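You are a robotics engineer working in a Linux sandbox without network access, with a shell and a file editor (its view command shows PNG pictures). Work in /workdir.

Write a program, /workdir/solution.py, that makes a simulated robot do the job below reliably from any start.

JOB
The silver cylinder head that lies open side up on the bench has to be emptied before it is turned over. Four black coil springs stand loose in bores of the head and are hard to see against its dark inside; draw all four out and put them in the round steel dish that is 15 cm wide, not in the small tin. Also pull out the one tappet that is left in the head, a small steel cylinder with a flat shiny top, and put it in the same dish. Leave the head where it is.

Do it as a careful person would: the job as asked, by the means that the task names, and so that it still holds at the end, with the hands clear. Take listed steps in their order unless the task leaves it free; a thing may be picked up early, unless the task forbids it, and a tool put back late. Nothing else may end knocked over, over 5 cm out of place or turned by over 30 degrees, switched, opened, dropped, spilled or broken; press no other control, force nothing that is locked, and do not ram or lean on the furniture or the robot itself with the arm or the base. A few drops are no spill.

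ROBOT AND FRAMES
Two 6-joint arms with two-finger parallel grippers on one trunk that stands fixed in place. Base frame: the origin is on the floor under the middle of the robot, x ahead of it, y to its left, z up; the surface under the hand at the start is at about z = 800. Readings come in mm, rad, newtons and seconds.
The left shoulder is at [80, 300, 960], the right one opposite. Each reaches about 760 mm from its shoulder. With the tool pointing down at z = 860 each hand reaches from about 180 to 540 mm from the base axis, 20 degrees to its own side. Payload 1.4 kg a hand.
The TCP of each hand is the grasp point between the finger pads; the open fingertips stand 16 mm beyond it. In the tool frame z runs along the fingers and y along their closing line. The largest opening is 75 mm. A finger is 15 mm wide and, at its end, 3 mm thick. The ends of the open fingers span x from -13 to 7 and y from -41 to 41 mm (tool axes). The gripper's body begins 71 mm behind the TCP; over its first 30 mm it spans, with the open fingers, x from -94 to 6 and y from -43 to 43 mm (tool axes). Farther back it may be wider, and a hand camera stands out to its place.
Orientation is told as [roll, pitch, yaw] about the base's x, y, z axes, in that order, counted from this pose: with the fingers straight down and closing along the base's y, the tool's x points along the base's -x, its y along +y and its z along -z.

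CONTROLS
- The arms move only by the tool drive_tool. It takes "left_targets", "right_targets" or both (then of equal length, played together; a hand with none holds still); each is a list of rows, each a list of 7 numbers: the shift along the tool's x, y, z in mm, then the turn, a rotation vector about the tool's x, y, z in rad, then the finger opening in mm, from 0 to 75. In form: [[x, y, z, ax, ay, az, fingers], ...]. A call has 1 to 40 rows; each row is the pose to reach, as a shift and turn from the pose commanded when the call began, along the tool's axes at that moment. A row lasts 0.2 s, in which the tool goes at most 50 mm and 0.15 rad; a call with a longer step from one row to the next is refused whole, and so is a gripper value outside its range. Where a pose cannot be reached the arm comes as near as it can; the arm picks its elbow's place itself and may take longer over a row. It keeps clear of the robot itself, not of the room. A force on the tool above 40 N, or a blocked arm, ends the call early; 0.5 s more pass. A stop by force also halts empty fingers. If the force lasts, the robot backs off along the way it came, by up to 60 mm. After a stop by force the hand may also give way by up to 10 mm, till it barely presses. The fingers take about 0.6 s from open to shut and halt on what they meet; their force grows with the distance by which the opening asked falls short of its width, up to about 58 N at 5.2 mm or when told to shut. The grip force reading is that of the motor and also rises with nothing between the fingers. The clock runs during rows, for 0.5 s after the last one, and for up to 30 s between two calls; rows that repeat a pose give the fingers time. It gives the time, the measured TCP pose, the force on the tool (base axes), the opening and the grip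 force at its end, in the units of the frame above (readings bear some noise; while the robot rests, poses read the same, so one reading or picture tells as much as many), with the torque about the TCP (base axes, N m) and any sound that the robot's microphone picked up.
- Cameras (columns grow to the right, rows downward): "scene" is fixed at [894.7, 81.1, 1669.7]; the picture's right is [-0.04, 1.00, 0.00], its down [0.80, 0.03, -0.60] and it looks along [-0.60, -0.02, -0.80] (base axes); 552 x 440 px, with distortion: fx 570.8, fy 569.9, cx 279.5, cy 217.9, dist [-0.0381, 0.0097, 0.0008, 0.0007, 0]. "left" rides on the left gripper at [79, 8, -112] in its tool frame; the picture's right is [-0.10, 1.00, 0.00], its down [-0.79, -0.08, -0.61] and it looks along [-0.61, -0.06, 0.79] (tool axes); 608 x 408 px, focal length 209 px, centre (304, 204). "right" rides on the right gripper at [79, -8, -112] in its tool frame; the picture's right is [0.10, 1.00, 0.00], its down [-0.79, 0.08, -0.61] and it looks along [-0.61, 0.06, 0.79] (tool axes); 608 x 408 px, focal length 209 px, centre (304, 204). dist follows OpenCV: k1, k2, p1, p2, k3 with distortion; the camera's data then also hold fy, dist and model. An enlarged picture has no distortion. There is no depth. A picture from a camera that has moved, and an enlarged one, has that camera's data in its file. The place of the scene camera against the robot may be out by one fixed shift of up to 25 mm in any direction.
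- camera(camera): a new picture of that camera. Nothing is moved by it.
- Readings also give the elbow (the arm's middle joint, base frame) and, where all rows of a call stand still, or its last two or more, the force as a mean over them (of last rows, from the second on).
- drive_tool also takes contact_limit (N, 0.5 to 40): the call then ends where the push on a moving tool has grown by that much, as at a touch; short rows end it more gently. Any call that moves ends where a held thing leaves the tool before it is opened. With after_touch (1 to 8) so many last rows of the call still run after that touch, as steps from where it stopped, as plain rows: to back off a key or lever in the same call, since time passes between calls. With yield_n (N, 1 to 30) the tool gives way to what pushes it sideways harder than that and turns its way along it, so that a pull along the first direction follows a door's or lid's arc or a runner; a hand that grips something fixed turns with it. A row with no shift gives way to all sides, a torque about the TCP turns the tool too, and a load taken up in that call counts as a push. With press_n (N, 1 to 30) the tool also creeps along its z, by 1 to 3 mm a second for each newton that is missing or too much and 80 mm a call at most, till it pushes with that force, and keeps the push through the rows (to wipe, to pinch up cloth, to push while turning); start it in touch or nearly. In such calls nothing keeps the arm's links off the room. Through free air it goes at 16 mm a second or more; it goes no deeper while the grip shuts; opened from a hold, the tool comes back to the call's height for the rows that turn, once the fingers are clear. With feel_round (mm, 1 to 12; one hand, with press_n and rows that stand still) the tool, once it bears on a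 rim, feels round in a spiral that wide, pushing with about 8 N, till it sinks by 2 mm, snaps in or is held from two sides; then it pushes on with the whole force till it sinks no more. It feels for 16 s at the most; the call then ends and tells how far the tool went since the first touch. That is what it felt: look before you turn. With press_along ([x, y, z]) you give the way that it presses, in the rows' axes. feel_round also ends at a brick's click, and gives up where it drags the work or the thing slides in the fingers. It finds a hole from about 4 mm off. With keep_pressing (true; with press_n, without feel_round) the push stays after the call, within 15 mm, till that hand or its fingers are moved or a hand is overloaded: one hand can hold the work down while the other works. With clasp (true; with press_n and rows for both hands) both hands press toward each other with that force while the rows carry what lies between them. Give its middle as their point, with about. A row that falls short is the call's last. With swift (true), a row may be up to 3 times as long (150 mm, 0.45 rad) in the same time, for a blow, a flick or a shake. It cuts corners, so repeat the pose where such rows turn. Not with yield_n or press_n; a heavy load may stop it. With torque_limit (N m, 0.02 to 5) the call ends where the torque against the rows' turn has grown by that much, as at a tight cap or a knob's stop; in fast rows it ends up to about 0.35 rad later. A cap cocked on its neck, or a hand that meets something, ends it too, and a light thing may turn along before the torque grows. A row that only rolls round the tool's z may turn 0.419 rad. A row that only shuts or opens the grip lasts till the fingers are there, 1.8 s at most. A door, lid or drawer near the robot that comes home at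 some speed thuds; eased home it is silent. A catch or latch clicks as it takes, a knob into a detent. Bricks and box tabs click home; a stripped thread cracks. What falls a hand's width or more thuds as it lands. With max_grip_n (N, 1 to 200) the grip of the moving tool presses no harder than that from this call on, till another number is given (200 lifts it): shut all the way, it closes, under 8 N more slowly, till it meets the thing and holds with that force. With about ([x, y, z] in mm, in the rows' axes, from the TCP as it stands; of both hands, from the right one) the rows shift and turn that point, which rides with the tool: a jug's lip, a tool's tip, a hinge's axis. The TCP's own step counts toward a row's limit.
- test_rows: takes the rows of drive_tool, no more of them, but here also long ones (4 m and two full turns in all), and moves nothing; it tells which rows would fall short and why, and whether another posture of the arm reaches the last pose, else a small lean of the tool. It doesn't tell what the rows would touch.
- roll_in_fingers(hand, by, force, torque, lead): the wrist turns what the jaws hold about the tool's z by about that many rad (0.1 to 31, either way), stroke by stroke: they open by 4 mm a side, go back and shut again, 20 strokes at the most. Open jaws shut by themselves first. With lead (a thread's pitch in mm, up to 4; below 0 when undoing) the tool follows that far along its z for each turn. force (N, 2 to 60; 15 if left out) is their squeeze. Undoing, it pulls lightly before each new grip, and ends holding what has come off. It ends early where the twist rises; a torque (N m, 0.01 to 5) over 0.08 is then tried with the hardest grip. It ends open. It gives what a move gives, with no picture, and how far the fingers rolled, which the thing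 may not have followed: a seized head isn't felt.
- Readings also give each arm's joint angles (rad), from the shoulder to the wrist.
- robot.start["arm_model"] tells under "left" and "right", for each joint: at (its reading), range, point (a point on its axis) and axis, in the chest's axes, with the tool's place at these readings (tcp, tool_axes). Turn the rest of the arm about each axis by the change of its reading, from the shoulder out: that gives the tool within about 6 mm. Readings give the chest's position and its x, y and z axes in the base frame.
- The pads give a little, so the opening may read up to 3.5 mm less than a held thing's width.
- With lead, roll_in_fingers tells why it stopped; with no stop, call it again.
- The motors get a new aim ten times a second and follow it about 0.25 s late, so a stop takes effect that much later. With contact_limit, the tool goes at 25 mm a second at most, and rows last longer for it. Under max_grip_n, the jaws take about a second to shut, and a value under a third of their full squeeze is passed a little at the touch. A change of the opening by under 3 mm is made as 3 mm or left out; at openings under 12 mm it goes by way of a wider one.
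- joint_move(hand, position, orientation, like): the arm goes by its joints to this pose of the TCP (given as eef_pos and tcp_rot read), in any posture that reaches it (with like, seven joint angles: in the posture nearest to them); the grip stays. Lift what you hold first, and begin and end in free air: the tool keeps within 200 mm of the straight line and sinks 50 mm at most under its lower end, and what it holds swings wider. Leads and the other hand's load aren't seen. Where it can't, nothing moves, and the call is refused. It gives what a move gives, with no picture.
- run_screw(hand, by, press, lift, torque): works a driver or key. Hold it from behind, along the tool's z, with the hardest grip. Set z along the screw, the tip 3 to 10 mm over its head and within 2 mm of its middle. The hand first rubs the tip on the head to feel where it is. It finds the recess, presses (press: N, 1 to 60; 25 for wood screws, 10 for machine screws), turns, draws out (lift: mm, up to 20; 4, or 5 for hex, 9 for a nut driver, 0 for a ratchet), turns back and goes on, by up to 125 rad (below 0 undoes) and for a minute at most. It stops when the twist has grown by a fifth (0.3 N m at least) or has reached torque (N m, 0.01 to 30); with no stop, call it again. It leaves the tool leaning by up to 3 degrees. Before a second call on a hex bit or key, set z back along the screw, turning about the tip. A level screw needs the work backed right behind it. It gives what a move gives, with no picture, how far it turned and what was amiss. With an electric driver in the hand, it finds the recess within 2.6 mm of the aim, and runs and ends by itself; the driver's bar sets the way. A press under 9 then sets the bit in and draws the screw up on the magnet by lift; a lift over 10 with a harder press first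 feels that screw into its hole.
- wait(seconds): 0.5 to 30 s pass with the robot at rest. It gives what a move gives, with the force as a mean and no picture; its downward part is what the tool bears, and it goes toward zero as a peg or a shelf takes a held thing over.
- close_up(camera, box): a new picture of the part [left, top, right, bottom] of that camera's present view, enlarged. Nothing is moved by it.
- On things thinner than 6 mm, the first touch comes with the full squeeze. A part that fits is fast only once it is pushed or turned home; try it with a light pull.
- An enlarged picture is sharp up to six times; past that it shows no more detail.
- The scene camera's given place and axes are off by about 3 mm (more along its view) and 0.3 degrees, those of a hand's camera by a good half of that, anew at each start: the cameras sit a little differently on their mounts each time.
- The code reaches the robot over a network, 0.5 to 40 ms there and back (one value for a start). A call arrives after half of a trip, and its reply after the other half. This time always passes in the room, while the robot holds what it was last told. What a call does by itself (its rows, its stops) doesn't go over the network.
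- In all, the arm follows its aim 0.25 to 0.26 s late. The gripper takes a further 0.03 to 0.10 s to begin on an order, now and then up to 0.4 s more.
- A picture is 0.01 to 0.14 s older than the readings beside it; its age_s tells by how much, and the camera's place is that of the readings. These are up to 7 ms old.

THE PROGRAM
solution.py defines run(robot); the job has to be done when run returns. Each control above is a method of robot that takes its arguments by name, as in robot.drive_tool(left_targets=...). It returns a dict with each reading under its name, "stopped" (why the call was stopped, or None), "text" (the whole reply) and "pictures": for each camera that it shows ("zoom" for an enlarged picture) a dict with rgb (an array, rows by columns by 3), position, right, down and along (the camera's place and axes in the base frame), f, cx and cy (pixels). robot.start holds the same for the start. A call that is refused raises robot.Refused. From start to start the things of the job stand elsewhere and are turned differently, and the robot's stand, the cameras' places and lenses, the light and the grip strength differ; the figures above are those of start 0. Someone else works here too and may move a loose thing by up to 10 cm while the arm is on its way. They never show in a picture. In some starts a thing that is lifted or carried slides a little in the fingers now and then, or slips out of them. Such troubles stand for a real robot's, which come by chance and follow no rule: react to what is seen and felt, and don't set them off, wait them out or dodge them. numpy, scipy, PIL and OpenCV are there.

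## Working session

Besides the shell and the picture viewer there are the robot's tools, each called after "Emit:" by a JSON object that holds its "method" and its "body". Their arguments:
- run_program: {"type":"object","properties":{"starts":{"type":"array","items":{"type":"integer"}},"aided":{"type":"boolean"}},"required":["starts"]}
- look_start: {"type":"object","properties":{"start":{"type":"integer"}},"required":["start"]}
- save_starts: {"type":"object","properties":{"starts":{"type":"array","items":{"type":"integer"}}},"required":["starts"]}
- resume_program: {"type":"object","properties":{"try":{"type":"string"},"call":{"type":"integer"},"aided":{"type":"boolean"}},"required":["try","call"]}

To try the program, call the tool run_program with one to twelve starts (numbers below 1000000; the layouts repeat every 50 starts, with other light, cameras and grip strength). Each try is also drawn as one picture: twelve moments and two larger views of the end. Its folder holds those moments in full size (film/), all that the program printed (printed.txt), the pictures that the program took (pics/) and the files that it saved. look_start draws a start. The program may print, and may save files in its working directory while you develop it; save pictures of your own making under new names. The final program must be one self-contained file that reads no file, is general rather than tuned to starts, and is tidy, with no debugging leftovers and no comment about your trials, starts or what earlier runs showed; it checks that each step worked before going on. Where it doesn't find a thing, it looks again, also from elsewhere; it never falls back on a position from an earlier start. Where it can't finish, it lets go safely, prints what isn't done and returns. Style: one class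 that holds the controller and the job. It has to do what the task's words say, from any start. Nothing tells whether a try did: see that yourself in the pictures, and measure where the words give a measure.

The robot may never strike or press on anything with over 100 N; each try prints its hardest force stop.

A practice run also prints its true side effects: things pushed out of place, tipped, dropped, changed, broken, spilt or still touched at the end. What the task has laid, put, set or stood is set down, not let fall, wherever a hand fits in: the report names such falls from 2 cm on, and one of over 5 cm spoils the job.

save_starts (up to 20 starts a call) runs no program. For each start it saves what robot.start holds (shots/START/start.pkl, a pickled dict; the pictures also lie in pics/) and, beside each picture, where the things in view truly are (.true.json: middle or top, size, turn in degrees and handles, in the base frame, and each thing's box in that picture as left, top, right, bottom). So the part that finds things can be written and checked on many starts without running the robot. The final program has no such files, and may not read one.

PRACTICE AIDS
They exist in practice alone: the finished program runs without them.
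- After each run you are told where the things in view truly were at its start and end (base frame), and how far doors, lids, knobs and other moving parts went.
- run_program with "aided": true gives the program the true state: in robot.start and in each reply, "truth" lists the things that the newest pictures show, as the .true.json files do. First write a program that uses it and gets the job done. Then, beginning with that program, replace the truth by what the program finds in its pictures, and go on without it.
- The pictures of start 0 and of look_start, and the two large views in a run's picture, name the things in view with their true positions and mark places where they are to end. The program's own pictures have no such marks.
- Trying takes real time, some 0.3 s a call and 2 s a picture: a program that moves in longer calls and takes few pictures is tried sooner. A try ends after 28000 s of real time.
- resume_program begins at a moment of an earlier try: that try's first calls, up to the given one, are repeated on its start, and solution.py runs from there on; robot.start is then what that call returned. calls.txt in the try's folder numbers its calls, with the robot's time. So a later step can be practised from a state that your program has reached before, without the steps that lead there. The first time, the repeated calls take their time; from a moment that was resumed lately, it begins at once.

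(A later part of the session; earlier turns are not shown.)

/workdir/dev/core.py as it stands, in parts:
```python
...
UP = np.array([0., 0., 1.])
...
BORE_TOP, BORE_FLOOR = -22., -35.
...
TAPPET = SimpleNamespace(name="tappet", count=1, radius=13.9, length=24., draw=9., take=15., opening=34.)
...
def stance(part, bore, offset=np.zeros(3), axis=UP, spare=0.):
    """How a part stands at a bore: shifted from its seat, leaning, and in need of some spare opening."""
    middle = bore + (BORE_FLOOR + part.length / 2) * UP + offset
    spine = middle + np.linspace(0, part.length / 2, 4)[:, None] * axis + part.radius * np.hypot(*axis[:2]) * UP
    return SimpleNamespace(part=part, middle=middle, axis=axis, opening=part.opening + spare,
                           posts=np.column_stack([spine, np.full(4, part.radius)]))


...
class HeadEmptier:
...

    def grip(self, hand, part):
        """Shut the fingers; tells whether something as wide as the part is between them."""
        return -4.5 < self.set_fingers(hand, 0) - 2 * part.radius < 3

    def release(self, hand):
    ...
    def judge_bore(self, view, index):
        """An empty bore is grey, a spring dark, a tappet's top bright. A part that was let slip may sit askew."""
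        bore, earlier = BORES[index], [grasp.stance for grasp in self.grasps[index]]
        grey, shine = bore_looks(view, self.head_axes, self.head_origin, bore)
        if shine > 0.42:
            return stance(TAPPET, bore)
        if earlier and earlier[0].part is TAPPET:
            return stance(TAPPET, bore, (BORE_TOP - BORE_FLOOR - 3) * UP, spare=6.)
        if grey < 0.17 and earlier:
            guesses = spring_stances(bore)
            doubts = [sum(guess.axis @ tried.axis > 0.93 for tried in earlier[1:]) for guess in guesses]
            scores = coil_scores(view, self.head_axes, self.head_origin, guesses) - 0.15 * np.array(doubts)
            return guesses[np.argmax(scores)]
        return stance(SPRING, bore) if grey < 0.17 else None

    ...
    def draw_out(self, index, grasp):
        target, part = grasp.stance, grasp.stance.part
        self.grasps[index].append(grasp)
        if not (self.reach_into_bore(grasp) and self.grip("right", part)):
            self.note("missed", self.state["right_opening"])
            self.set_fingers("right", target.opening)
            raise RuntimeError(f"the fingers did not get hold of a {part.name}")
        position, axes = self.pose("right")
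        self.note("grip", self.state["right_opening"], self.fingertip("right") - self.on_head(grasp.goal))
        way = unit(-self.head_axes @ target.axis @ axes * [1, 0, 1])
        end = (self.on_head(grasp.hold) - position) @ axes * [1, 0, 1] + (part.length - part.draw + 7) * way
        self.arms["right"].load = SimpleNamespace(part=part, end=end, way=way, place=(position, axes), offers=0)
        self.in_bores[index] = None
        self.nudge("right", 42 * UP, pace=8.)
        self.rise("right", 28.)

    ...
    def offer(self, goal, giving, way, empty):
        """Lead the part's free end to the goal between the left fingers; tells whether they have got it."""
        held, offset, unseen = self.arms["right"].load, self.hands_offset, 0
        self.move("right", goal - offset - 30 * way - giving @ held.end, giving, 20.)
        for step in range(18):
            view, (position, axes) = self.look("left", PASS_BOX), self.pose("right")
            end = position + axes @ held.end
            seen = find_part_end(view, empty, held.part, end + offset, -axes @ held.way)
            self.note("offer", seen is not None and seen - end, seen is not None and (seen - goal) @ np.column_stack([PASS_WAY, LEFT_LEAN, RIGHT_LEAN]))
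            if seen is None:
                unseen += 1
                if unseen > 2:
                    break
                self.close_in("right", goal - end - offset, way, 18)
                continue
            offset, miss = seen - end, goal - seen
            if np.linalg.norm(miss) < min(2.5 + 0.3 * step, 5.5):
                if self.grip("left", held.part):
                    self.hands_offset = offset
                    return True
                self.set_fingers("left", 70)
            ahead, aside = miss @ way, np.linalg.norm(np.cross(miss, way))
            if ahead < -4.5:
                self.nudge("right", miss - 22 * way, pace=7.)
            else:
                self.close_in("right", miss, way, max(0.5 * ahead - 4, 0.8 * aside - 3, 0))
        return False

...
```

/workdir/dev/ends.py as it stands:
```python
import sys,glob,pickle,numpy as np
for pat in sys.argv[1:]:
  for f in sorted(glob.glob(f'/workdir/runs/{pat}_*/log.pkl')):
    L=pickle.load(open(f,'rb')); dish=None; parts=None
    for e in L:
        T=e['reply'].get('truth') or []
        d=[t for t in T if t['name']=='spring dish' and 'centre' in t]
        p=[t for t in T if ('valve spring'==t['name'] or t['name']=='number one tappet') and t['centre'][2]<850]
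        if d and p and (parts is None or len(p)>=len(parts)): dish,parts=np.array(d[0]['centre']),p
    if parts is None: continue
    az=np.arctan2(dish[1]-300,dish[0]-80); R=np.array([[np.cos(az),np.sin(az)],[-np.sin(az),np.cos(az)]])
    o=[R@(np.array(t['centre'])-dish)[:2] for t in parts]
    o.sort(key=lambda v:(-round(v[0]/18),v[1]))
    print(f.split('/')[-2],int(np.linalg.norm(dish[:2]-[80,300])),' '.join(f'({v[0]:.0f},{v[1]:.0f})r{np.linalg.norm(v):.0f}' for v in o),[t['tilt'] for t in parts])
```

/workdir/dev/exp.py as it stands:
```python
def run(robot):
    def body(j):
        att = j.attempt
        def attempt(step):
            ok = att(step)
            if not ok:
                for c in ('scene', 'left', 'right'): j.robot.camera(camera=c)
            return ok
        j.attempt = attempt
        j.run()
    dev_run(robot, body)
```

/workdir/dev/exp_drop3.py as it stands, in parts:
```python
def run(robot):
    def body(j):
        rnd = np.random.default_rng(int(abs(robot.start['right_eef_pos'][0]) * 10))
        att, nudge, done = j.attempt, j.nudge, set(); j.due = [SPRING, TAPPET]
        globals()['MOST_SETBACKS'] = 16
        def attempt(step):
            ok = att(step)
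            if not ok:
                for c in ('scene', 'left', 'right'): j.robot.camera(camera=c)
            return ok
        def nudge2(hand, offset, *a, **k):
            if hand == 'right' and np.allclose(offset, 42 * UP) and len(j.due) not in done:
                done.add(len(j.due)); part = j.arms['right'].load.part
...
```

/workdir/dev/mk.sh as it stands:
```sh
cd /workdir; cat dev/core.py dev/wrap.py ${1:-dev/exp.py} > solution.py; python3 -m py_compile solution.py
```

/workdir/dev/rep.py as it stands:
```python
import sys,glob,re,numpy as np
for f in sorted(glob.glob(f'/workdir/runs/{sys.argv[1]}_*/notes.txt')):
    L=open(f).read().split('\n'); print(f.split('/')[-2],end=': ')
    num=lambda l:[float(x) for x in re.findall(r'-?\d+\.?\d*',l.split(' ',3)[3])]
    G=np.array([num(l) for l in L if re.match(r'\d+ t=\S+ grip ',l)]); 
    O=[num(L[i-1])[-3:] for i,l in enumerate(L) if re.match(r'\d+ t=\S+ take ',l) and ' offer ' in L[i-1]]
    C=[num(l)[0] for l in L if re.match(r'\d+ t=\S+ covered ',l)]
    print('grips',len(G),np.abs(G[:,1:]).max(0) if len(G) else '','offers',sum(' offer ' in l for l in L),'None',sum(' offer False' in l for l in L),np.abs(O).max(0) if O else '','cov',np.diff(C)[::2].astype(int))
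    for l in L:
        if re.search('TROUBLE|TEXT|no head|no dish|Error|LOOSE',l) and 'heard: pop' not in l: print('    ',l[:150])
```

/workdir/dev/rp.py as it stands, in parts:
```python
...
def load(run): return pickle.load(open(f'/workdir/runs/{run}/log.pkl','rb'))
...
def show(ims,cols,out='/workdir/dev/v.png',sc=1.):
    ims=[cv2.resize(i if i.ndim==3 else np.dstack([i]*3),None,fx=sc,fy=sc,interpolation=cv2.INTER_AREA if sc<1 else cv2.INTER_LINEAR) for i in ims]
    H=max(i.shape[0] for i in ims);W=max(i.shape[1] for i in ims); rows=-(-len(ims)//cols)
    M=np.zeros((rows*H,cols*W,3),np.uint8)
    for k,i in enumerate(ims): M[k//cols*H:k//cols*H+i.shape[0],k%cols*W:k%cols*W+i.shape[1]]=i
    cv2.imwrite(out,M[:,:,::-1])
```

```bash
cd /workdir; python3 dev/rep.py 023; python3 dev/ends.py 023; for s in 119 158 122 124; do echo $s; grep -B1 " take " runs/023_start$s/notes.txt | grep offer | cut -d' ' -f4- | cut -c1-22 | tr '\n' ' '; echo; grep "anchor right" runs/023_start$s/notes.txt | tail -1 | cut -c1-150;  grep "anchor left" runs/023_start$s/notes.txt | tail -1 | cut -c1-150; done; sed -n 1,40p runs/023_start119/notes.txt | cut -c1-150; cp dev/core.py dev/core_v6.py
```

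```text
023_start119: grips 5 [0.42 0.75 0.84] offers 20 None 0 [2.1  1.9  0.98] cov [ 774  749 1286 1200 1184]
023_start122: grips 5 [0.65 0.35 1.03] offers 18 None 0 [1.6  3.2  1.28] cov [ 624  743 1204 1206  988]
023_start124: grips 5 [1.03 0.74 1.55] offers 19 None 0 [1.21 3.   1.4 ] cov [ 605  698 1085 1002 1220]
023_start158: grips 5 [0.81 0.85 2.  ] offers 23 None 0 [2.7 2.6 0.9] cov [ 843  690 1156 1208 1284]
023_start119 389 (31,-23)r38 (32,23)r39 (-6,-39)r40 (-6,38)r38 (-22,1)r22 [180, 180, 180, 180, 180]
023_start122 459 (38,-20)r43 (31,22)r39 (-1,-38)r38 (-5,37)r37 (-28,-0)r28 [180, 180, 180, 180, 180]
023_start124 500 (37,-20)r43 (32,24)r40 (-0,-38)r38 (-1,39)r39 (-28,1)r28 [180, 180, 180, 180, 180]
023_start158 404 (30,-21)r36 (35,23)r41 (2,-40)r40 (-3,38)r38 (-22,2)r22 [180, 180, 180, 180, 180]
119
[-2.  -7.6 -1. ] [-0.3 [-1.4 -6.8 -6.1] [-0.0 [ 0.3 -6.6 -6.7] [-2.1 [-2.  -7.3 -2.8] [-0.4 [-1.2 -5.4 -4. ] [ 0.4 
275 t=436.4 anchor right 85.10 0.39 [ 534.6 -167.1  931. ] [-0.05 -0.08  0.  ] [ 0.   0.9 -0.2 10.  -1.7 -1.1]
322 t=509.8 anchor left 107.16 0.60 [466.7 280.7 844. ] [-0.01 -0.15  0.  ] [ 0.  -0.3  0.4  2.1  0.3 -2.4]
158
[ 3.5 -4.4 -4.7] [-2.5 [-1.  -4.4 -6.9] [-2.7 [-0.1 -4.2 -7.3] [-1.8 [-1.  -4.6 -5.9] [-0.4 [-2.2 -3.3 -3. ] [2.7  
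267 t=426.4 anchor right 102.55 0.47 [ 535.8 -222.3  930. ] [-0.26  0.12  0.  ] [ 0.   0.1 -0.3 -1.4  2.5  3.9]
332 t=512.2 anchor left 106.35 0.59 [470.6 203.2 844.6] [-0.1  -0.01  0.  ] [-0.   0.   0.2 -5.1 -0.  -0.5]
122
[ 3.7 -7.9 -4.8] [ 0.9 [ 4.6 -7.3 -4.1] [ 0.2 [ 3.9 -6.9 -5.4] [-1.6 [ 4.2  0.5 -6. ] [-0.1 [-0.7 -4.2  3.1] [ 0.7 
277 t=442.4 anchor right 108.73 0.50 [ 480.8 -166.7  930.8] [-0.24  0.06  0.  ] [ 0.    0.26 -0.12 -1.89 -0.77 -1.43]
321 t=515.8 anchor left 112.19 0.62 [536.7 264.7 843.5] [-0.06 -0.27  0.  ] [ 0.    0.36  0.21  1.95 -0.77  0.28]
124
[-8.6 -9.6  1.7] [ 0.7 [-3.9 -6.3 -4.3] [ 1.2 [-1.8 -6.4 -4.8] [ 1.2 [ 0.6 -6.4 -4.3] [0.3  [-0.3 -4.7 -0.8] [ 0.2 
280 t=443.6 anchor right 108.85 0.49 [ 531.9 -118.7  931.8] [-0.38 -0.    0.  ] [ 0.   0.3 -0.1 -1.6  1.4 -4.2]
321 t=513.7 anchor left 92.50 0.56 [578.3 285.1 843.6] [-0.15 -0.32  0.  ] [-0.   0.3 -0.1 -3.1 -2.1  1.7]
4 t=10.2 mount right [-2.2 -1.6  4.8] 0.63
8 t=20.5 mount left [ 1.59 -0.38  0.41] 0.77
11 t=29.3 anchor left 119.96 0.67 [461.7 284.6 843.5] [ 0.08 -0.1   0.  ] [ 0.  -0.1  0.1  2.8  1.  -0.3]
14 t=38.9 anchor right 243.08 0.52 [ 536.8 -176.   931.4] [-0.05 -0.01  0.  ] [ 0.   0.   0.2 10.  -1.2  0.4]
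17 t=56.2 anchor right 256.84 0.59 [ 535.4 -168.4  933.5] [-0.33  0.02  0.  ] [ 0.   0.2  0.2 10.2 -1.3  0.1]
19 t=57.7 bores [(4, 'spring', [0.0, 0.0, 1.0]), (5, 'spring', [0.0, 0.0, 1.0]), (6, 'spring', [0.0, 0.0, 1.0]), (7, 'tappet', [0.0, 0.0, 1.0])]
19 t=57.7 grasp 6 1.79 0.45 [-0.34  0.94  0.  ] [0. 0. 1.] 0.45
22 t=60.5 anchor right 209.14 0.58 [ 535.3 -165.9  934.5] [-0.16 -0.07  0.  ] [-0.   0.3  0.2 10.2 -1.   0.5]
26 t=64.4 anchor right 153.83 0.50 [ 533.9 -164.3  934.2] [-0.13  0.1   0.  ] [-0.   0.5  0.2 10.1 -0.9  0.8]
26 t=64.4 hover [ 0.4 -1.1 29.7] 19.00
29 t=66.6 anchor right 154.42 0.50 [ 533.5 -164.1  933.7] [-0.1 -0.   0. ] [-0.   0.7  0.2 10.  -0.8  1.1]
29 t=66.6 hover [ 0.1 -0.5 29.8] 19.00
30 t=68.2 down [ 0.4  0.6 14.7] [5.5 3.9 2.8]
31 t=69.1 down [-0.8  0.2 10.7] [6.4 4.8 1.8]
32 t=70.0 down [-0.39 -0.17  1.71] [6.6 4.7 1.7]
33 t=70.7 down [0.18 0.37 0.34] [6.7 3.2 1.1]
34 t=71.8 grip 22.90 [0.27 0.5  0.44]
44 t=97.7 offer [-3.3 -7.4  0. ] [-32.2 -21.5  -4.2]
47 t=100.4 offer [-1.9 -8.   0.6] [-15.4  -9.9   1.4]
50 t=102.6 offer [-2.  -7.8 -0.3] [-3.5 -2.5  1. ]
53 t=104.5 offer [-2.  -7.6 -1. ] [-0.39 -0.45  0.65]
54 t=105.9 take 23.10 22.90
60 t=119.8 anchor left 123.31 0.69 [465.8 283.6 842.8] [-0.07 -0.15  0.  ] [-0.  -0.1  0.1  2.7  0.8 -0.6]
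62 t=121.2 covered 0.00
62 t=121.2 spot [495.  261.4 834.5] 0.70
65 t=125.7 anchor left 73.94 0.65 [470.2 280.2 841.2] [ 0.14 -0.72  0.  ] [ 0.  -0.1  0.   2.5  0.5 -1.8]
66 t=128.5 lower [ 2.3  0.8 38.5] [0.2 0.9 2.2]
67 t=130.2 lower [ 0.6 -0.4  8.6] [0.9 0.8 1.3]
68 t=131.1 lower [ 0.09 -0.29  0.13] [-0.1 -0.4  1.7]
73 t=139.3 anchor left 124.17 0.69 [466.4 282.8 843.6] [ 0.05 -0.09  0.  ] [ 0.  -0.2  0.1  2.5  0.6 -1.7]
75 t=140.8 covered 774.50
78 t=148.2 anchor right 257.61 0.59 [ 534.8 -168.1  933.3] [-0.35 -0.06  0.  ] [-0.   0.7  0.1 10.1 -0.8  1.1]
80 t=149.9 bores [(4, 'spring', [0.0, 0.0, 1.0]), (5, 'spring', [0.0, 0.0, 1.0]), (7, 'tappet', [0.0, 0.0, 1.0])]
80 t=149.9 grasp 5 1.45 0.55 [-0.74  0.67  0.  ] [0. 0. 1.] 0.55
83 t=154.6 anchor right 173.02 0.52 [ 535.8 -170.3  932.2] [-0.   -0.53  0.  ] [-0.   0.7  0.1  9.9 -1.4 -0.2]
87 t=158.3 anchor right 148.83 0.49 [ 536.1 -169.7  930.5] [-0.17 -0.44  0.  ] [-0.   0.7  0.1  9.9 -1.6 -0.7]
87 t=158.3 hover [ 1.9  0.2 43.4] 19.00
90 t=161.0 anchor right 119.39 0.43 [ 536.1 -169.1  931.5] [-0.2 -0.3  0. ] [-0.   0.7  0.1  9.8 -1.7 -1. ]
90 t=161.0 hover [ 0.5 -0.4 23.3] 19.00
91 t=162.2 down [-0.  -0.5 16.5] [4.8 2.4 2.5]
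```

```bash
cd /workdir; grep -nE "DROP|TROUBLE|grasp| grip |missed|take|offer" runs/022_start120/notes.txt | sed -n '/DROP/,$p' | awk '/DROP/{c++} c>=2' | cut -d: -f2- | cut -c1-110 | head -64
```

```text
210 t=284.5 DROP 20.31 [0. 0. 0.]
211 t=285.8 TROUBLE test drop
223 t=304.9 grasp 7 1.14 0.70 [-0.84  0.55  0.  ] [0. 0. 1.] 0.70
240 t=321.6 missed 0.00
241 t=322.7 TROUBLE the fingers did not get hold of a tappet
253 t=338.9 grasp 7 0.93 0.75 [-0.91  0.41  0.  ] [0. 0. 1.] 0.75
268 t=355.3 grip 26.20 [0.  0.2 2.1]
277 t=378.7 offer [ -7.3 -21.6  12.1] [-41.7 -10.1  -0.5]
280 t=381.6 offer [ -3.9 -20.5  15.5] [-13.9  -7.    1.1]
283 t=383.8 offer [ -0.2 -19.1  19.2] [-2.2  6.8  0.4]
287 t=386.9 offer [ -8.8  -4.7 -19.3] [ 18.2 -35.3  26.3]
290 t=390.4 offer [-19.8  -5.8  10.1] [ -3.4  14.  -33. ]
293 t=393.8 offer [-10.7 -13.9  -2.9] [-26.4 -19.8  23.4]
296 t=396.7 offer [ -0.9 -18.5   1.5] [-20.8  -2.9   6.1]
299 t=399.2 offer [  6.1 -19.1  29.8] [ -5.9  22.  -14.1]
302 t=402.4 offer [  7.2 -24.5  30. ] [-21.8  -9.2  -2. ]
305 t=404.9 offer [ 13.2 -23.   40.8] [ -6.9   8.9 -12. ]
308 t=407.4 offer [ 27.  -20.2  32.8] [-0.9  8.3 11.3]
311 t=409.6 offer [ 29.8 -20.1  34.9] [ 4.3 -1.1 12. ]
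314 t=411.9 offer [ 13.3 -20.3  39.7] [  5.4  -6.2 -11.5]
317 t=414.1 offer [ 16.9 -18.2  48.2] [  2.3  14.7 -12.2]
320 t=417.2 offer [ 22.9 -35.9  38.6] [-35.2 -21.3  15.9]
323 t=420.1 offer [ 21.  -25.4  47.1] [-6.  -7.  -4.9]
326 t=422.1 offer [ 25.  -21.2  58.6] [  2.6  16.2 -15.3]
329 t=425.4 offer [ 35.2 -35.6  35. ] [-30.7 -26.3  31.5]
332 t=430.5 TROUBLE the left hand could not take the tappet over
344 t=461.9 offer [ -7.3 -21.2  12.3] [-41.9 -10.3  -0.2]
347 t=464.7 offer [ -3.  -20.6  16.2] [-14.5  -5.6   0.3]
350 t=466.9 offer [  0.8 -18.8  19.7] [-2.1  5.3  0.5]
353 t=469.0 offer [  4.  -18.3  22.7] [2.8 4.9 4.3]
356 t=471.8 offer [  3.2 -22.5  24.3] [-19.8 -14.6   3.2]
359 t=474.3 offer [ 21.1 -23.4  31. ] [-13.7  15.2  -0. ]
362 t=476.7 offer [ 16.7 -20.4  40. ] [ 3.5  0.4 -2.2]
367 t=481.2 offer [ 19.4 -20.   42.4] [ 3.2  4.1 -1.4]
370 t=484.0 offer [ 17.3 -30.7  39.3] [-27.2 -16.2   2.5]
373 t=486.4 offer [ 30.2 -25.2  43.8] [-9.1  6.2 -1.2]
376 t=488.5 offer [ 26.6 -22.3  55.3] [ 0.7  5.4 -6.9]
379 t=490.6 offer [ 29.8 -21.1  57.4] [ 4.   8.8 -3.9]
382 t=493.4 offer [ 30.6 -40.9  42. ] [-36.  -30.7  19.7]
385 t=496.4 offer [ 17.3 -23.1  50.7] [  2.  -10.5 -18.3]
388 t=498.9 offer [ 20.5 -21.   41.7] [-1.4 -6.4  6.2]
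391 t=500.9 offer [ 27.2 -19.7  35.5] [-1.2 -2.  10.5]
394 t=502.9 offer [ 27.4 -21.6  34.9] [-3.3 -6.  10.3]
397 t=505.0 offer [ 12.4 -21.6  42.5] [ -2.9  -6.  -17.8]
400 t=509.5 TROUBLE the left hand could not take the tappet over
412 t=540.8 offer [ -6.8 -21.3  12.2] [-42.  -10.7  -0.3]
415 t=543.6 offer [ -3.9 -20.1  15. ] [-12.5  -7.4   0.3]
418 t=545.9 offer [  0.4 -18.9  19.3] [-2.4  6.4  1.4]
421 t=547.9 offer [ -6.4  -3.6 -17.4] [ 18.9 -33.2  27.8]
424 t=551.4 offer [-20.2  -6.    8.5] [ -3.1  13.2 -33. ]
427 t=554.8 offer [-10.5 -13.2  -3.7] [-26.7 -19.1  19.7]
430 t=557.7 offer [ -5.2 -18.2  14.9] [-16.8   9.2  -9.6]
433 t=560.1 offer [  0.  -19.8  17.6] [-9.2  0.7  3.8]
436 t=562.2 offer [  3.6 -19.7  22.5] [-3.2  4.6 -1.1]
439 t=564.2 offer [  8.3 -19.6  27.7] [0.8 5.7 1. ]
442 t=566.0 offer [ 21.6 -19.1  25.4] [1.1 9.4 9.8]
445 t=568.9 offer [ 14.3 -28.7  47.4] [-25.3  -0.  -18.5]
448 t=571.5 offer [ 23.3 -30.1  53.3] [-17.1   6.5  -9.8]
451 t=574.0 offer [ 26.6 -27.2  43.2] [ -6.6 -13.7  11.5]
454 t=576.2 offer [ 29.8 -24.4  35.7] [ -4.3 -12.5  13.3]
457 t=578.5 offer [ 31.5 -26.2  46.7] [-8.3  1.6 -1.3]
460 t=580.5 offer [ 19.3 -21.9  49.7] [  4.   -4.8 -13.3]
464 t=583.8 offer [ 33.7 -18.9  42.1] [ 2.7  5.1 11.6]
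467 t=588.7 TROUBLE the left hand could not take the tappet over
```

```bash
cd /workdir/dev; cat > t3.py <<'E'
from rp import *
L=load('022_start120'); ims=[]
for n in (277,280,283,287,299,311): ims.append(L[n-1]['pics']['zoom']['rgb'])
Z=[e for e in L[210:270] if e['call']=='close_up']
for e in Z[:2]: ims.append(e['pics']['zoom']['rgb'])
for n in (223,253,268,277,283):
    for k in range(n-1,n-6,-1):
        T=[t for t in L[k]['reply'].get('truth') or [] if t['name']=='number one tappet']
        if T: print(n,T[0]['centre'],T[0]['tilt'],T[0]['yaw']); break
show(ims,3,sc=.6)
E
python3 t3.py
```

```text
223 [585.0, -69.0, 917.0] 32 -88.0
253 [584.0, -69.0, 917.0] 50 -93.0
268 [583.0, -68.0, 918.0] 50 -91.0
277 [502.0, -28.0, 1165.0] 119 -122.0
283 [502.0, 10.0, 1169.0] 119 -122.0
```

View /workdir/dev/v.png

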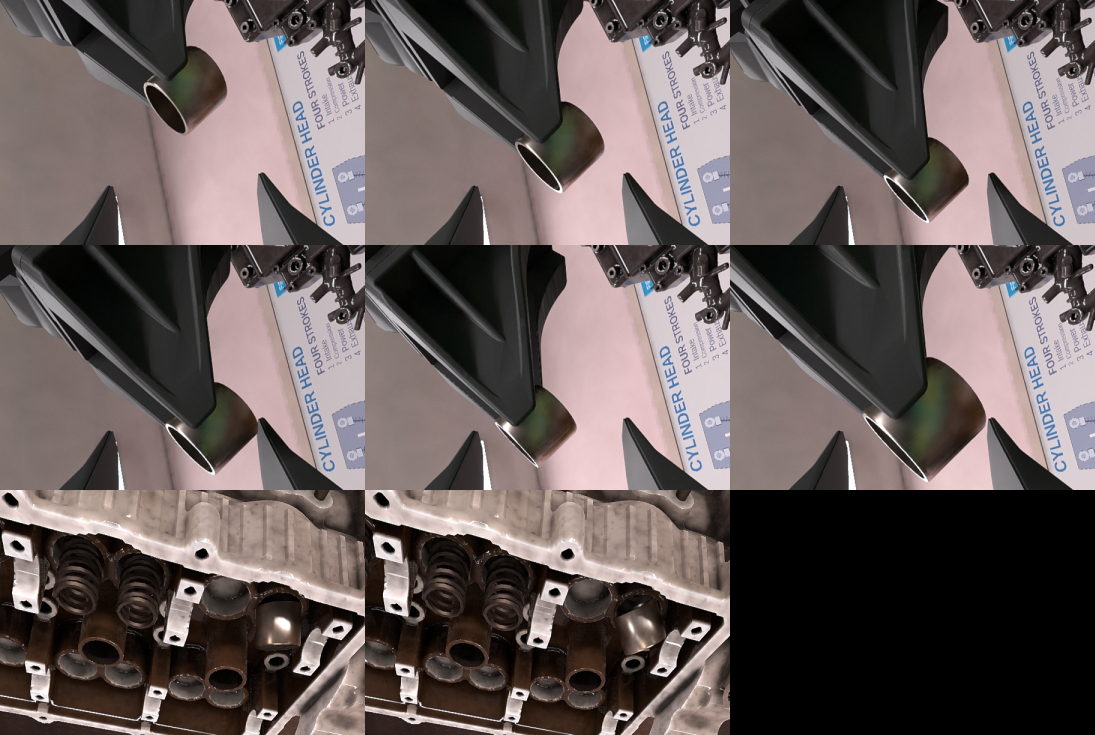

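```bash
cd /workdir; python3 - <<'E'
s=open('dev/core.py').read()
def rep(a,b):
    global s
    assert s.count(a)==1,(s.count(a),a)
    s=s.replace(a,b)
rep("            if seen is None:\n","            if seen is None or np.linalg.norm(seen - end) > 36:\n")
rep("return stance(TAPPET, bore, (BORE_TOP - BORE_FLOOR - 3) * UP, spare=6.)","return stance(TAPPET, bore, 3 * UP, spare=6.)")
open('dev/core.py','w').write(s)
E
sed -i 's/j.due = \[SPRING, TAPPET\]/j.due = [TAPPET]/' dev/exp_drop3.py; sed -i "s/globals()\['MOST_SETBACKS'\] = 16/globals()['MOST_SETBACKS'] = 7/" dev/exp_drop3.py; bash dev/mk.sh dev/exp_drop3.py
```

```text
(no output)
```

Emit:
{"method": "run_program", "body": {"starts": [120,125,126,127,129], "aided": true}}

```text
start 120: the program ran to its end; ended at 188 s after 114 calls; force stops 0; side effects: none; picture: runs/024_start120/film.png
truly, at the start (base frame, mm): valve spring middle [583.0, -246.0, 916.0], turned -90.0 degrees; spring dish top [671.0, 249.0, 814.0], turned -142.0 degrees; valve spring middle [583.0, -192.0, 916.0], turned -90.0 degrees; valve spring middle [583.0, -158.0, 916.0], turned -90.0 degrees; valve spring middle [583.0, -106.0, 916.0], turned -90.0 degrees; number one tappet middle [582.0, -71.0, 907.0], turned -90.0 degrees; twin-cam cylinder head middle [588.0, -220.0, 880.0], turned -90.0 degrees; spring dish middle [671.0, 249.0, 821.0], turned -142.0 degrees
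truly, at the end (base frame, mm): valve spring middle [583.0, -246.0, 916.0], turned -90.0 degrees; spring dish top [671.0, 249.0, 814.0], turned -142.0 degrees; valve spring middle [583.0, -192.0, 916.0], turned -90.0 degrees; valve spring middle [583.0, -158.0, 916.0], turned -90.0 degrees; valve spring middle [583.0, -106.0, 916.0], turned -81.0 degrees; number one tappet middle [703.0, 224.0, 826.0], turned -118.0 degrees; twin-cam cylinder head middle [588.0, -220.0, 880.0], turned -90.0 degrees; spring dish middle [671.0, 249.0, 821.0], turned -142.0 degrees
Setback: test drop
Done: all five parts are in the dish.

start 125: the program ran to its end; ended at 270 s after 191 calls; force stops 0; side effects: none; picture: runs/024_start125/film.png
truly, at the start (base frame, mm): valve spring middle [533.0, -196.0, 916.0], turned -90.0 degrees; spring dish top [685.0, 211.0, 814.0], turned 32.0 degrees; valve spring middle [533.0, -142.0, 916.0], turned -90.0 degrees; valve spring middle [533.0, -108.0, 916.0], turned -90.0 degrees; valve spring middle [533.0, -56.0, 916.0], turned -90.0 degrees; number one tappet middle [532.0, -21.0, 907.0], turned -90.0 degrees; twin-cam cylinder head middle [538.0, -170.0, 880.0], turned -90.0 degrees; spring dish middle [685.0, 211.0, 821.0], turned 32.0 degrees
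truly, at the end (base frame, mm): valve spring middle [533.0, -196.0, 916.0], turned -90.0 degrees; spring dish top [685.0, 211.0, 814.0], turned 32.0 degrees; valve spring middle [533.0, -142.0, 916.0], turned -90.0 degrees; valve spring middle [533.0, -108.0, 916.0], turned -90.0 degrees; valve spring middle [530.0, -57.0, 916.0], turned -87.0 degrees; number one tappet middle [535.0, -21.0, 916.0], turned -85.0 degrees; twin-cam cylinder head middle [538.0, -170.0, 880.0], turned -90.0 degrees; spring dish middle [685.0, 211.0, 821.0], turned 32.0 degrees
truly, parts that move: flywheel turns from 0 (shut) to 360 (open) degrees: -0 at the start, -0 to -0 on the way, -0 at the end
Setback: test drop
Setback: the fingers did not get hold of a tappet
Setback: the fingers did not get hold of a tappet
Setback: the fingers did not get hold of a tappet
Setback: the fingers did not get hold of a tappet
Setback: no tappet is to be seen within the fingers' reach
Setback: no tappet is to be seen within the fingers' reach
Not done. Not seen in the dish: tappet.

start 126: the program ran to its end; ended at 211 s after 138 calls; force stops 0; side effects: none; picture: runs/024_start126/film.png
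truly, at the start (base frame, mm): valve spring middle [533.0, -196.0, 916.0], turned -90.0 degrees; spring dish top [514.0, 210.0, 814.0], turned -57.0 degrees; valve spring middle [533.0, -142.0, 916.0], turned -90.0 degrees; valve spring middle [533.0, -108.0, 916.0], turned -90.0 degrees; valve spring middle [533.0, -56.0, 916.0], turned -90.0 degrees; number one tappet middle [532.0, -21.0, 907.0], turned -90.0 degrees; spring dish middle [514.0, 210.0, 821.0], turned -57.0 degrees; twin-cam cylinder head middle [538.0, -170.0, 880.0], turned -90.0 degrees
truly, at the end (base frame, mm): valve spring middle [533.0, -196.0, 916.0], turned -90.0 degrees; spring dish top [514.0, 210.0, 814.0], turned -57.0 degrees; valve spring middle [533.0, -142.0, 916.0], turned -90.0 degrees; valve spring middle [533.0, -108.0, 916.0], turned -90.0 degrees; valve spring middle [532.0, -57.0, 916.0], turned -90.0 degrees; number one tappet middle [530.0, 185.0, 828.0], turned 169.0 degrees; spring dish middle [514.0, 210.0, 821.0], turned -57.0 degrees; twin-cam cylinder head middle [538.0, -170.0, 880.0], turned -90.0 degrees
Setback: test drop
Done: all five parts are in the dish.

start 127: the program ran to its end; ended at 196 s after 112 calls; force stops 0; side effects: none; picture: runs/024_start127/film.png
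truly, at the start (base frame, mm): valve spring middle [533.0, -246.0, 916.0], turned -90.0 degrees; spring dish top [556.0, 171.0, 814.0], turned -127.0 degrees; valve spring middle [533.0, -192.0, 916.0], turned -90.0 degrees; valve spring middle [533.0, -158.0, 916.0], turned -90.0 degrees; valve spring middle [533.0, -106.0, 916.0], turned -90.0 degrees; number one tappet middle [532.0, -71.0, 907.0], turned -90.0 degrees; twin-cam cylinder head middle [538.0, -220.0, 880.0], turned -90.0 degrees; spring dish middle [556.0, 171.0, 821.0], turned -127.0 degrees
truly, at the end (base frame, mm): valve spring middle [533.0, -246.0, 916.0], turned -90.0 degrees; spring dish top [556.0, 171.0, 814.0], turned -127.0 degrees; valve spring middle [533.0, -192.0, 916.0], turned -90.0 degrees; valve spring middle [533.0, -158.0, 916.0], turned -90.0 degrees; valve spring middle [532.0, -107.0, 916.0], turned -90.0 degrees; number one tappet middle [579.0, 144.0, 826.0], turned -118.0 degrees; twin-cam cylinder head middle [538.0, -220.0, 880.0], turned -90.0 degrees; spring dish middle [556.0, 171.0, 821.0], turned -127.0 degrees
Setback: test drop
Done: all five parts are in the dish.

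start 129: the program ran to its end; ended at 208 s after 135 calls; force stops 0; side effects: none; picture: runs/024_start129/film.png
truly, at the start (base frame, mm): valve spring middle [533.0, -196.0, 916.0], turned -90.0 degrees; spring dish top [617.0, 292.0, 814.0], turned 72.0 degrees; valve spring middle [533.0, -142.0, 916.0], turned -90.0 degrees; valve spring middle [533.0, -108.0, 916.0], turned -90.0 degrees; valve spring middle [533.0, -56.0, 916.0], turned -90.0 degrees; number one tappet middle [532.0, -21.0, 907.0], turned -90.0 degrees; spring dish middle [617.0, 292.0, 821.0], turned 72.0 degrees; twin-cam cylinder head middle [538.0, -170.0, 880.0], turned -90.0 degrees
truly, at the end (base frame, mm): valve spring middle [533.0, -196.0, 916.0], turned -90.0 degrees; spring dish top [617.0, 292.0, 814.0], turned 72.0 degrees; valve spring middle [533.0, -142.0, 916.0], turned -90.0 degrees; valve spring middle [533.0, -108.0, 916.0], turned -90.0 degrees; valve spring middle [533.0, -56.0, 916.0], turned -90.0 degrees; number one tappet middle [655.0, 269.0, 826.0], turned -98.0 degrees; twin-cam cylinder head middle [538.0, -170.0, 880.0], turned -90.0 degrees; spring dish middle [617.0, 292.0, 821.0], turned 72.0 degrees
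Setback: test drop
Done: all five parts are in the dish.
```

```bash
cd /workdir; grep -E "DROP|TROUBLE|grasp| grip |missed|take|down|TRUTH" runs/024_start125/notes.txt | cut -c1-170 | sed -E 's/TRUTH.*(\(\[[^(]*\))\]$/TRUTH \1/' | head -60; cd dev; cat > t3.py <<'E'
from rp import *
ims=[]
for r in ('024_start125','024_start126','024_start129'):
    L=load(r); Z=[e for e in L if e['call']=='close_up' and e['kw']['camera']=='right' and e['kw']['box'][2]-e['kw']['box'][0]>200]
    for e in Z[1:(5 if r.endswith('125') else 2)]: ims.append(e['pics']['zoom']['rgb'])
show(ims,3,sc=.66)
E
python3 t3.py
```

```text
19 t=53.7 TRUTH ([-6, 149, 27], 0)
19 t=53.7 grasp 7 -0.44 0.70 [-0.97  0.23  0.  ] [0. 0. 1.] 0.70
30 t=67.2 down [ 0.3 -0.6 18.4] [-2.2 -1.6 -1.2]
31 t=68.1 down [ 0.1 -0.5  6.9] [7.  1.8 0.3]
32 t=68.8 down [0.3 0.3 4.9] [6.4 1.7 1.7]
33 t=69.6 down [ 0.32  0.34 -0.21] [7.3 2.5 3. ]
34 t=70.7 grip 26.60 [-0.04  0.6  -0.01]
36 t=72.5 DROP 20.79 [0. 0. 0.]
37 t=73.9 TROUBLE test drop
49 t=93.8 TRUTH ([-2, 151, 38], 42)
49 t=93.8 grasp 7 0.85 0.75 [-0.97  0.22  0.  ] [0. 0. 1.] 0.75
61 t=107.8 down [-0.  -0.1 19. ] [1.8 0.3 0.6]
62 t=108.7 down [0.1 0.2 9.5] [4.6 2.1 1.6]
63 t=109.6 down [1.1 0.2 3.3] [4.3 0.6 0.6]
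64 t=110.3 down [1.1  0.1  0.01] [3.  1.  0.5]
65 t=111.7 missed 34.80
66 t=112.6 TROUBLE the fingers did not get hold of a tappet
78 t=130.3 TRUTH ([-3, 150, 37], 41)
78 t=130.3 grasp 7 0.27 0.65 [-0.93  0.38  0.  ] [0. 0. 1.] 0.65
89 t=143.1 down [-0.5 -0.8 16.7] [ 1.8  0.9 -0.9]
90 t=144.0 down [ 1.  -0.1 12.2] [6.  1.6 1.1]
91 t=145.0 down [1.   0.25 1.65] [10.3  4.6  2. ]
92 t=145.7 down [ 1.31 -0.05 -0.05] [2.6 0.8 0.5]
93 t=146.8 missed 34.90
94 t=147.9 TROUBLE the fingers did not get hold of a tappet
106 t=165.5 TRUTH ([-3, 149, 36], 41)
106 t=165.5 grasp 7 0.15 0.75 [-0.97  0.23  0.  ] [0. 0. 1.] 0.75
118 t=179.4 down [ 1.   0.3 23.4] [5.2 1.2 1.1]
119 t=180.5 down [ 0.9 -0.2  3.9] [7.4 3.  1.2]
120 t=181.2 down [ 1.  -0.7  3.2] [-1.   0.2 -1. ]
121 t=182.0 down [0.56 0.2  0.38] [8.5 1.  1.9]
122 t=183.1 missed 34.90
123 t=184.0 TROUBLE the fingers did not get hold of a tappet
135 t=202.3 TRUTH ([-3, 149, 36], 38)
135 t=202.3 grasp 7 -0.42 0.65 [-0.93  0.38  0.  ] [0. 0. 1.] 0.65
147 t=216.2 down [-0.8 -0.9 19.2] [3.3 1.6 1.1]
148 t=217.1 down [-0.6  0.2  8.8] [7.  2.6 1.2]
149 t=218.0 down [1.  0.5 5.6] [6.4 2.3 1.7]
150 t=219.0 down [ 1.08  0.4  -1.93] [6.6 2.5 1.2]
151 t=220.1 missed 34.90
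152 t=221.6 TROUBLE the fingers did not get hold of a tappet
164 t=239.1 TRUTH ([-3, 149, 36], 40)
169 t=244.3 TRUTH ([-3, 149, 36], 40)
169 t=244.3 TROUBLE no tappet is to be seen within the fingers' reach
179 t=256.6 TRUTH ([-3, 149, 36], 40)
184 t=261.9 TRUTH ([-3, 149, 36], 40)
184 t=261.9 TROUBLE no tappet is to be seen within the fingers' reach
```

View /workdir/dev/v.png

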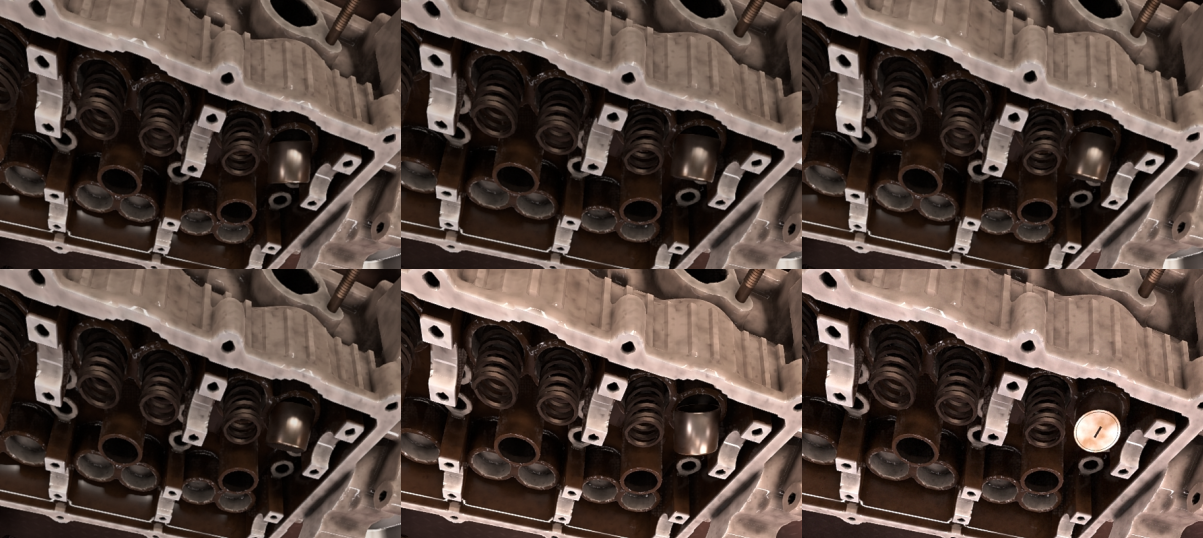

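```bash
cd /workdir; python3 - <<'E'
s=open('dev/core.py').read()
def rep(a,b):
    global s
    assert s.count(a)==1,(s.count(a),a)
    s=s.replace(a,b)
rep('''    def grip(self, hand, part):''','''    def grip(self, hand, part, spare=0.):''')
rep("- 2 * part.radius < 3\n","- 2 * part.radius < 3 + spare\n")
rep('''self.grip("right", part)):''','''self.grip("right", part, target.opening - part.opening)):''')
open('dev/core.py','w').write(s)
E
bash dev/mk.sh dev/exp_drop3.py; grep -n "^ *[0-9]* t=.*" /dev/null; grep -nE "grasp|fingers did not get down" runs/024_start125/calls.txt | head -3; sed -n 36,38p runs/024_start125/calls.txt | cut -c1-200
```

```text
36 72.5 s drive_tool
37 73.9 s drive_tool
38 73.9 s camera
```

Emit:
{"method": "run_program", "body": {"starts": [125,109,110,111], "aided": true}}

```text
start 125: the program ran to its end; ended at 190 s after 108 calls; force stops 0; side effects: none; picture: runs/025_start125/film.png
truly, at the start (base frame, mm): valve spring middle [533.0, -196.0, 916.0], turned -90.0 degrees; spring dish top [685.0, 211.0, 814.0], turned 32.0 degrees; valve spring middle [533.0, -142.0, 916.0], turned -90.0 degrees; valve spring middle [533.0, -108.0, 916.0], turned -90.0 degrees; valve spring middle [533.0, -56.0, 916.0], turned -90.0 degrees; number one tappet middle [532.0, -21.0, 907.0], turned -90.0 degrees; twin-cam cylinder head middle [538.0, -170.0, 880.0], turned -90.0 degrees; spring dish middle [685.0, 211.0, 821.0], turned 32.0 degrees
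truly, at the end (base frame, mm): valve spring middle [533.0, -196.0, 916.0], turned -90.0 degrees; spring dish top [685.0, 211.0, 814.0], turned 32.0 degrees; valve spring middle [533.0, -142.0, 916.0], turned -90.0 degrees; valve spring middle [533.0, -108.0, 916.0], turned -90.0 degrees; valve spring middle [529.0, -57.0, 916.0], turned -88.0 degrees; number one tappet middle [711.0, 186.0, 826.0], turned -116.0 degrees; twin-cam cylinder head middle [538.0, -170.0, 880.0], turned -90.0 degrees; spring dish middle [685.0, 211.0, 821.0], turned 32.0 degrees
truly, parts that move: degreaser bottle trigger turns from 0 (shut) to 20 (open) degrees: -0 at the start, -0 to -0 on the way, -0 at the end
Setback: test drop
Done: all five parts are in the dish.

start 109: the program ran to its end; ended at 188 s after 108 calls; force stops 0; side effects: none; picture: runs/025_start109/film.png
truly, at the start (base frame, mm): valve spring middle [533.0, -296.0, 916.0], turned -90.0 degrees; spring dish top [652.0, 179.0, 814.0], turned -64.0 degrees; valve spring middle [533.0, -242.0, 916.0], turned -90.0 degrees; valve spring middle [533.0, -208.0, 916.0], turned -90.0 degrees; valve spring middle [533.0, -156.0, 916.0], turned -90.0 degrees; number one tappet middle [532.0, -121.0, 907.0], turned -90.0 degrees; twin-cam cylinder head middle [538.0, -270.0, 880.0], turned -90.0 degrees; spring dish middle [652.0, 179.0, 821.0], turned -64.0 degrees; cotton rag middle [801.0, 457.0, 817.0], its own corners [[872.0, 560.0, 801.0], [893.0, 417.0, 801.0], [813.0, 492.0, 847.0], [665.0, 562.0, 801.0]], 23% lying open
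truly, at the end (base frame, mm): valve spring middle [533.0, -296.0, 916.0], turned -90.0 degrees; spring dish top [652.0, 179.0, 814.0], turned -64.0 degrees; valve spring middle [533.0, -242.0, 916.0], turned -90.0 degrees; valve spring middle [533.0, -208.0, 916.0], turned -90.0 degrees; valve spring middle [533.0, -156.0, 916.0], turned -90.0 degrees; number one tappet middle [681.0, 151.0, 826.0], turned -120.0 degrees; twin-cam cylinder head middle [538.0, -270.0, 880.0], turned -90.0 degrees; spring dish middle [652.0, 179.0, 821.0], turned -64.0 degrees
truly, parts that move: degreaser bottle trigger turns from 0 (shut) to 20 (open) degrees: -0 at the start, -0 to -0 on the way, -0 at the end
Setback: test drop
Done: all five parts are in the dish.

start 110: the program ran to its end; ended at 367 s after 277 calls; force stops 0; side effects: none; picture: runs/025_start110/film.png
truly, at the start (base frame, mm): valve spring middle [583.0, -196.0, 916.0], turned -90.0 degrees; spring dish top [553.0, 284.0, 814.0], turned -125.0 degrees; valve spring middle [583.0, -142.0, 916.0], turned -90.0 degrees; valve spring middle [583.0, -108.0, 916.0], turned -90.0 degrees; valve spring middle [583.0, -56.0, 916.0], turned -90.0 degrees; number one tappet middle [582.0, -21.0, 907.0], turned -90.0 degrees; spring dish middle [553.0, 284.0, 821.0], turned -125.0 degrees; twin-cam cylinder head middle [588.0, -170.0, 880.0], turned -90.0 degrees
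truly, at the end (base frame, mm): valve spring middle [583.0, -196.0, 916.0], turned -90.0 degrees; spring dish top [553.0, 284.0, 814.0], turned -125.0 degrees; valve spring middle [583.0, -142.0, 916.0], turned -90.0 degrees; valve spring middle [583.0, -108.0, 916.0], turned -90.0 degrees; valve spring middle [583.0, -59.0, 916.0], turned -89.0 degrees; number one tappet middle [584.0, -21.0, 917.0], turned -98.0 degrees; spring dish middle [553.0, 284.0, 821.0], turned -125.0 degrees; twin-cam cylinder head middle [588.0, -170.0, 880.0], turned -90.0 degrees
truly, parts that move: flywheel turns from 0 (shut) to 360 (open) degrees: -0 at the start, -0 to -0 on the way, -0 at the end
Setback: test drop
Setback: no tappet is to be seen within the fingers' reach
Setback: no tappet is to be seen within the fingers' reach
Setback: the fingers did not get hold of a tappet
Setback: the fingers did not get hold of a tappet
Setback: the fingers did not get hold of a tappet
Setback: the left hand could not take the tappet over
Not done. Not seen in the dish: tappet.

start 111: the program ran to its end; ended at 241 s after 152 calls; force stops 0; side effects: none; picture: runs/025_start111/film.png
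truly, at the start (base frame, mm): valve spring middle [483.0, -246.0, 916.0], turned -90.0 degrees; spring dish top [485.0, 157.0, 814.0], turned 13.0 degrees; valve spring middle [483.0, -192.0, 916.0], turned -90.0 degrees; valve spring middle [483.0, -158.0, 916.0], turned -90.0 degrees; valve spring middle [483.0, -106.0, 916.0], turned -90.0 degrees; number one tappet middle [482.0, -71.0, 907.0], turned -90.0 degrees; spring dish middle [485.0, 157.0, 821.0], turned 13.0 degrees; twin-cam cylinder head middle [488.0, -220.0, 880.0], turned -90.0 degrees; cotton rag middle [751.0, 507.0, 817.0], its own corners [[822.0, 610.0, 801.0], [843.0, 467.0, 801.0], [763.0, 542.0, 847.0], [615.0, 612.0, 801.0]], 23% lying open
truly, at the end (base frame, mm): valve spring middle [483.0, -246.0, 916.0], turned -90.0 degrees; spring dish top [485.0, 157.0, 814.0], turned 13.0 degrees; valve spring middle [483.0, -192.0, 916.0], turned -90.0 degrees; valve spring middle [483.0, -158.0, 916.0], turned -90.0 degrees; valve spring middle [483.0, -106.0, 916.0], turned -90.0 degrees; number one tappet middle [506.0, 128.0, 826.0], turned -137.0 degrees; twin-cam cylinder head middle [488.0, -220.0, 880.0], turned -90.0 degrees; spring dish middle [485.0, 157.0, 821.0], turned 13.0 degrees
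Setback: test drop
Setback: the tappet does not get down to the dish's floor
Done: all five parts are in the dish.
```

```bash
cd /workdir; sed -n '/ take /,$p' runs/025_start111/notes.txt | cut -c1-150; grep -E "TROUBLE|grasp|missed| grip |TRUTH" runs/025_start110/notes.txt | sed -E 's/TRUTH.*(\(\[[^(]*\))\]$/TRUTH \1/' | cut -c1-120
```

```text
107 t=164.7 take 26.50 26.80
113 t=179.1 anchor left 121.61 0.68 [480.6 158.4 843.1] [-0.43 -0.06  0.  ] [ 0.   0.   0.1  2.8 -3.2  0.9]
115 t=180.6 covered 12.25
115 t=180.6 spot [502.4 129.  821.5] 0.70
118 t=185.4 anchor left 77.55 0.62 [484.2 155.  841.5] [-0.21 -0.56  0.  ] [-0.  -0.   0.1  2.7 -3.   1.5]
119 t=188.0 lower [ 2.4 -1.2 40.8] [0.9 0.4 2.3]
120 t=189.9 lower [ 0.4 -0.6  8.5] [ 1.5 -0.1  2.8]
121 t=190.9 lower [ 4.6 -2.8  7.6] [ 1.3 -0.2  3.9]
122 t=191.8 lower [ 9.3 -3.4  7.6] [ 2.6 -0.5  5.6]
122 t=191.8 TROUBLE the tappet does not get down to the dish's floor
132 t=210.9 anchor left 123.18 0.68 [479.9 155.9 843.8] [-0.22  0.    0.  ] [-0.  -0.   0.1  2.6 -3.1  1.3]
134 t=212.4 covered 12.25
134 t=212.4 spot [501.5 126.3 821.5] 0.70
137 t=217.4 anchor left 82.31 0.65 [484.2 154.5 842. ] [-0.12 -0.46  0.  ] [-0.  -0.   0.1  2.5 -3.1  1.5]
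138 t=220.0 lower [ 1.1 -1.3 41.2] [-0.2 -0.1  0.6]
139 t=222.0 lower [ 2.6 -1.2  8.4] [ 1.1 -0.7  2.4]
140 t=222.9 lower [ 5.4 -2.8  7.7] [ 1.2 -1.4  3.3]
141 t=223.9 lower [ 7.5 -3.7  7.4] [ 1.9 -1.7  4.8]
146 t=232.6 anchor left 124.03 0.69 [481.  157.9 843.9] [-0.15 -0.03  0.  ] [-0.  -0.   0.2  2.5 -3.2  1.4]
148 t=234.1 covered 852.25
20 t=56.3 TRUTH ([-6, 149, 27], 0)
20 t=56.3 grasp 7 -1.79 0.85 [-0.19  0.98  0.  ] [0. 0. 1.] 0.85
37 t=74.8 grip 26.60 [ 0.78 -0.73 -0.79]
43 t=79.9 TROUBLE test drop
55 t=97.1 TRUTH ([-4, 151, 37], 44)
60 t=103.4 TRUTH ([-4, 151, 37], 44)
60 t=103.4 TROUBLE no tappet is to be seen within the fingers' reach
70 t=116.5 TRUTH ([-4, 151, 37], 44)
75 t=122.3 TRUTH ([-4, 151, 37], 44)
75 t=122.3 TROUBLE no tappet is to be seen within the fingers' reach
85 t=134.8 TRUTH ([-4, 151, 37], 44)
85 t=134.8 grasp 7 -1.46 0.80 [-0.16  0.99  0.  ] [0. 0. 1.] 0.80
101 t=151.0 missed 33.30
102 t=151.9 TROUBLE the fingers did not get hold of a tappet
114 t=167.3 TRUTH ([-4, 151, 37], 50)
114 t=167.3 grasp 7 -1.94 0.95 [-0.16  0.99  0.  ] [0. 0. 1.] 0.95
129 t=185.2 missed 33.30
130 t=186.1 TROUBLE the fingers did not get hold of a tappet
142 t=201.9 TRUTH ([-5, 151, 37], 52)
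142 t=201.9 grasp 7 -2.21 0.80 [-0.16  0.99  0.  ] [0. 0. 1.] 0.80
157 t=218.2 missed 33.30
158 t=219.1 TROUBLE the fingers did not get hold of a tappet
170 t=234.7 TRUTH ([-5, 151, 38], 60)
170 t=234.7 grasp 7 -2.64 0.95 [-0.16  0.99  0.  ] [0. 0. 1.] 0.95
186 t=253.5 grip 26.20 [2.1 1.  2.2]
261 t=333.0 TROUBLE the left hand could not take the tappet over
```

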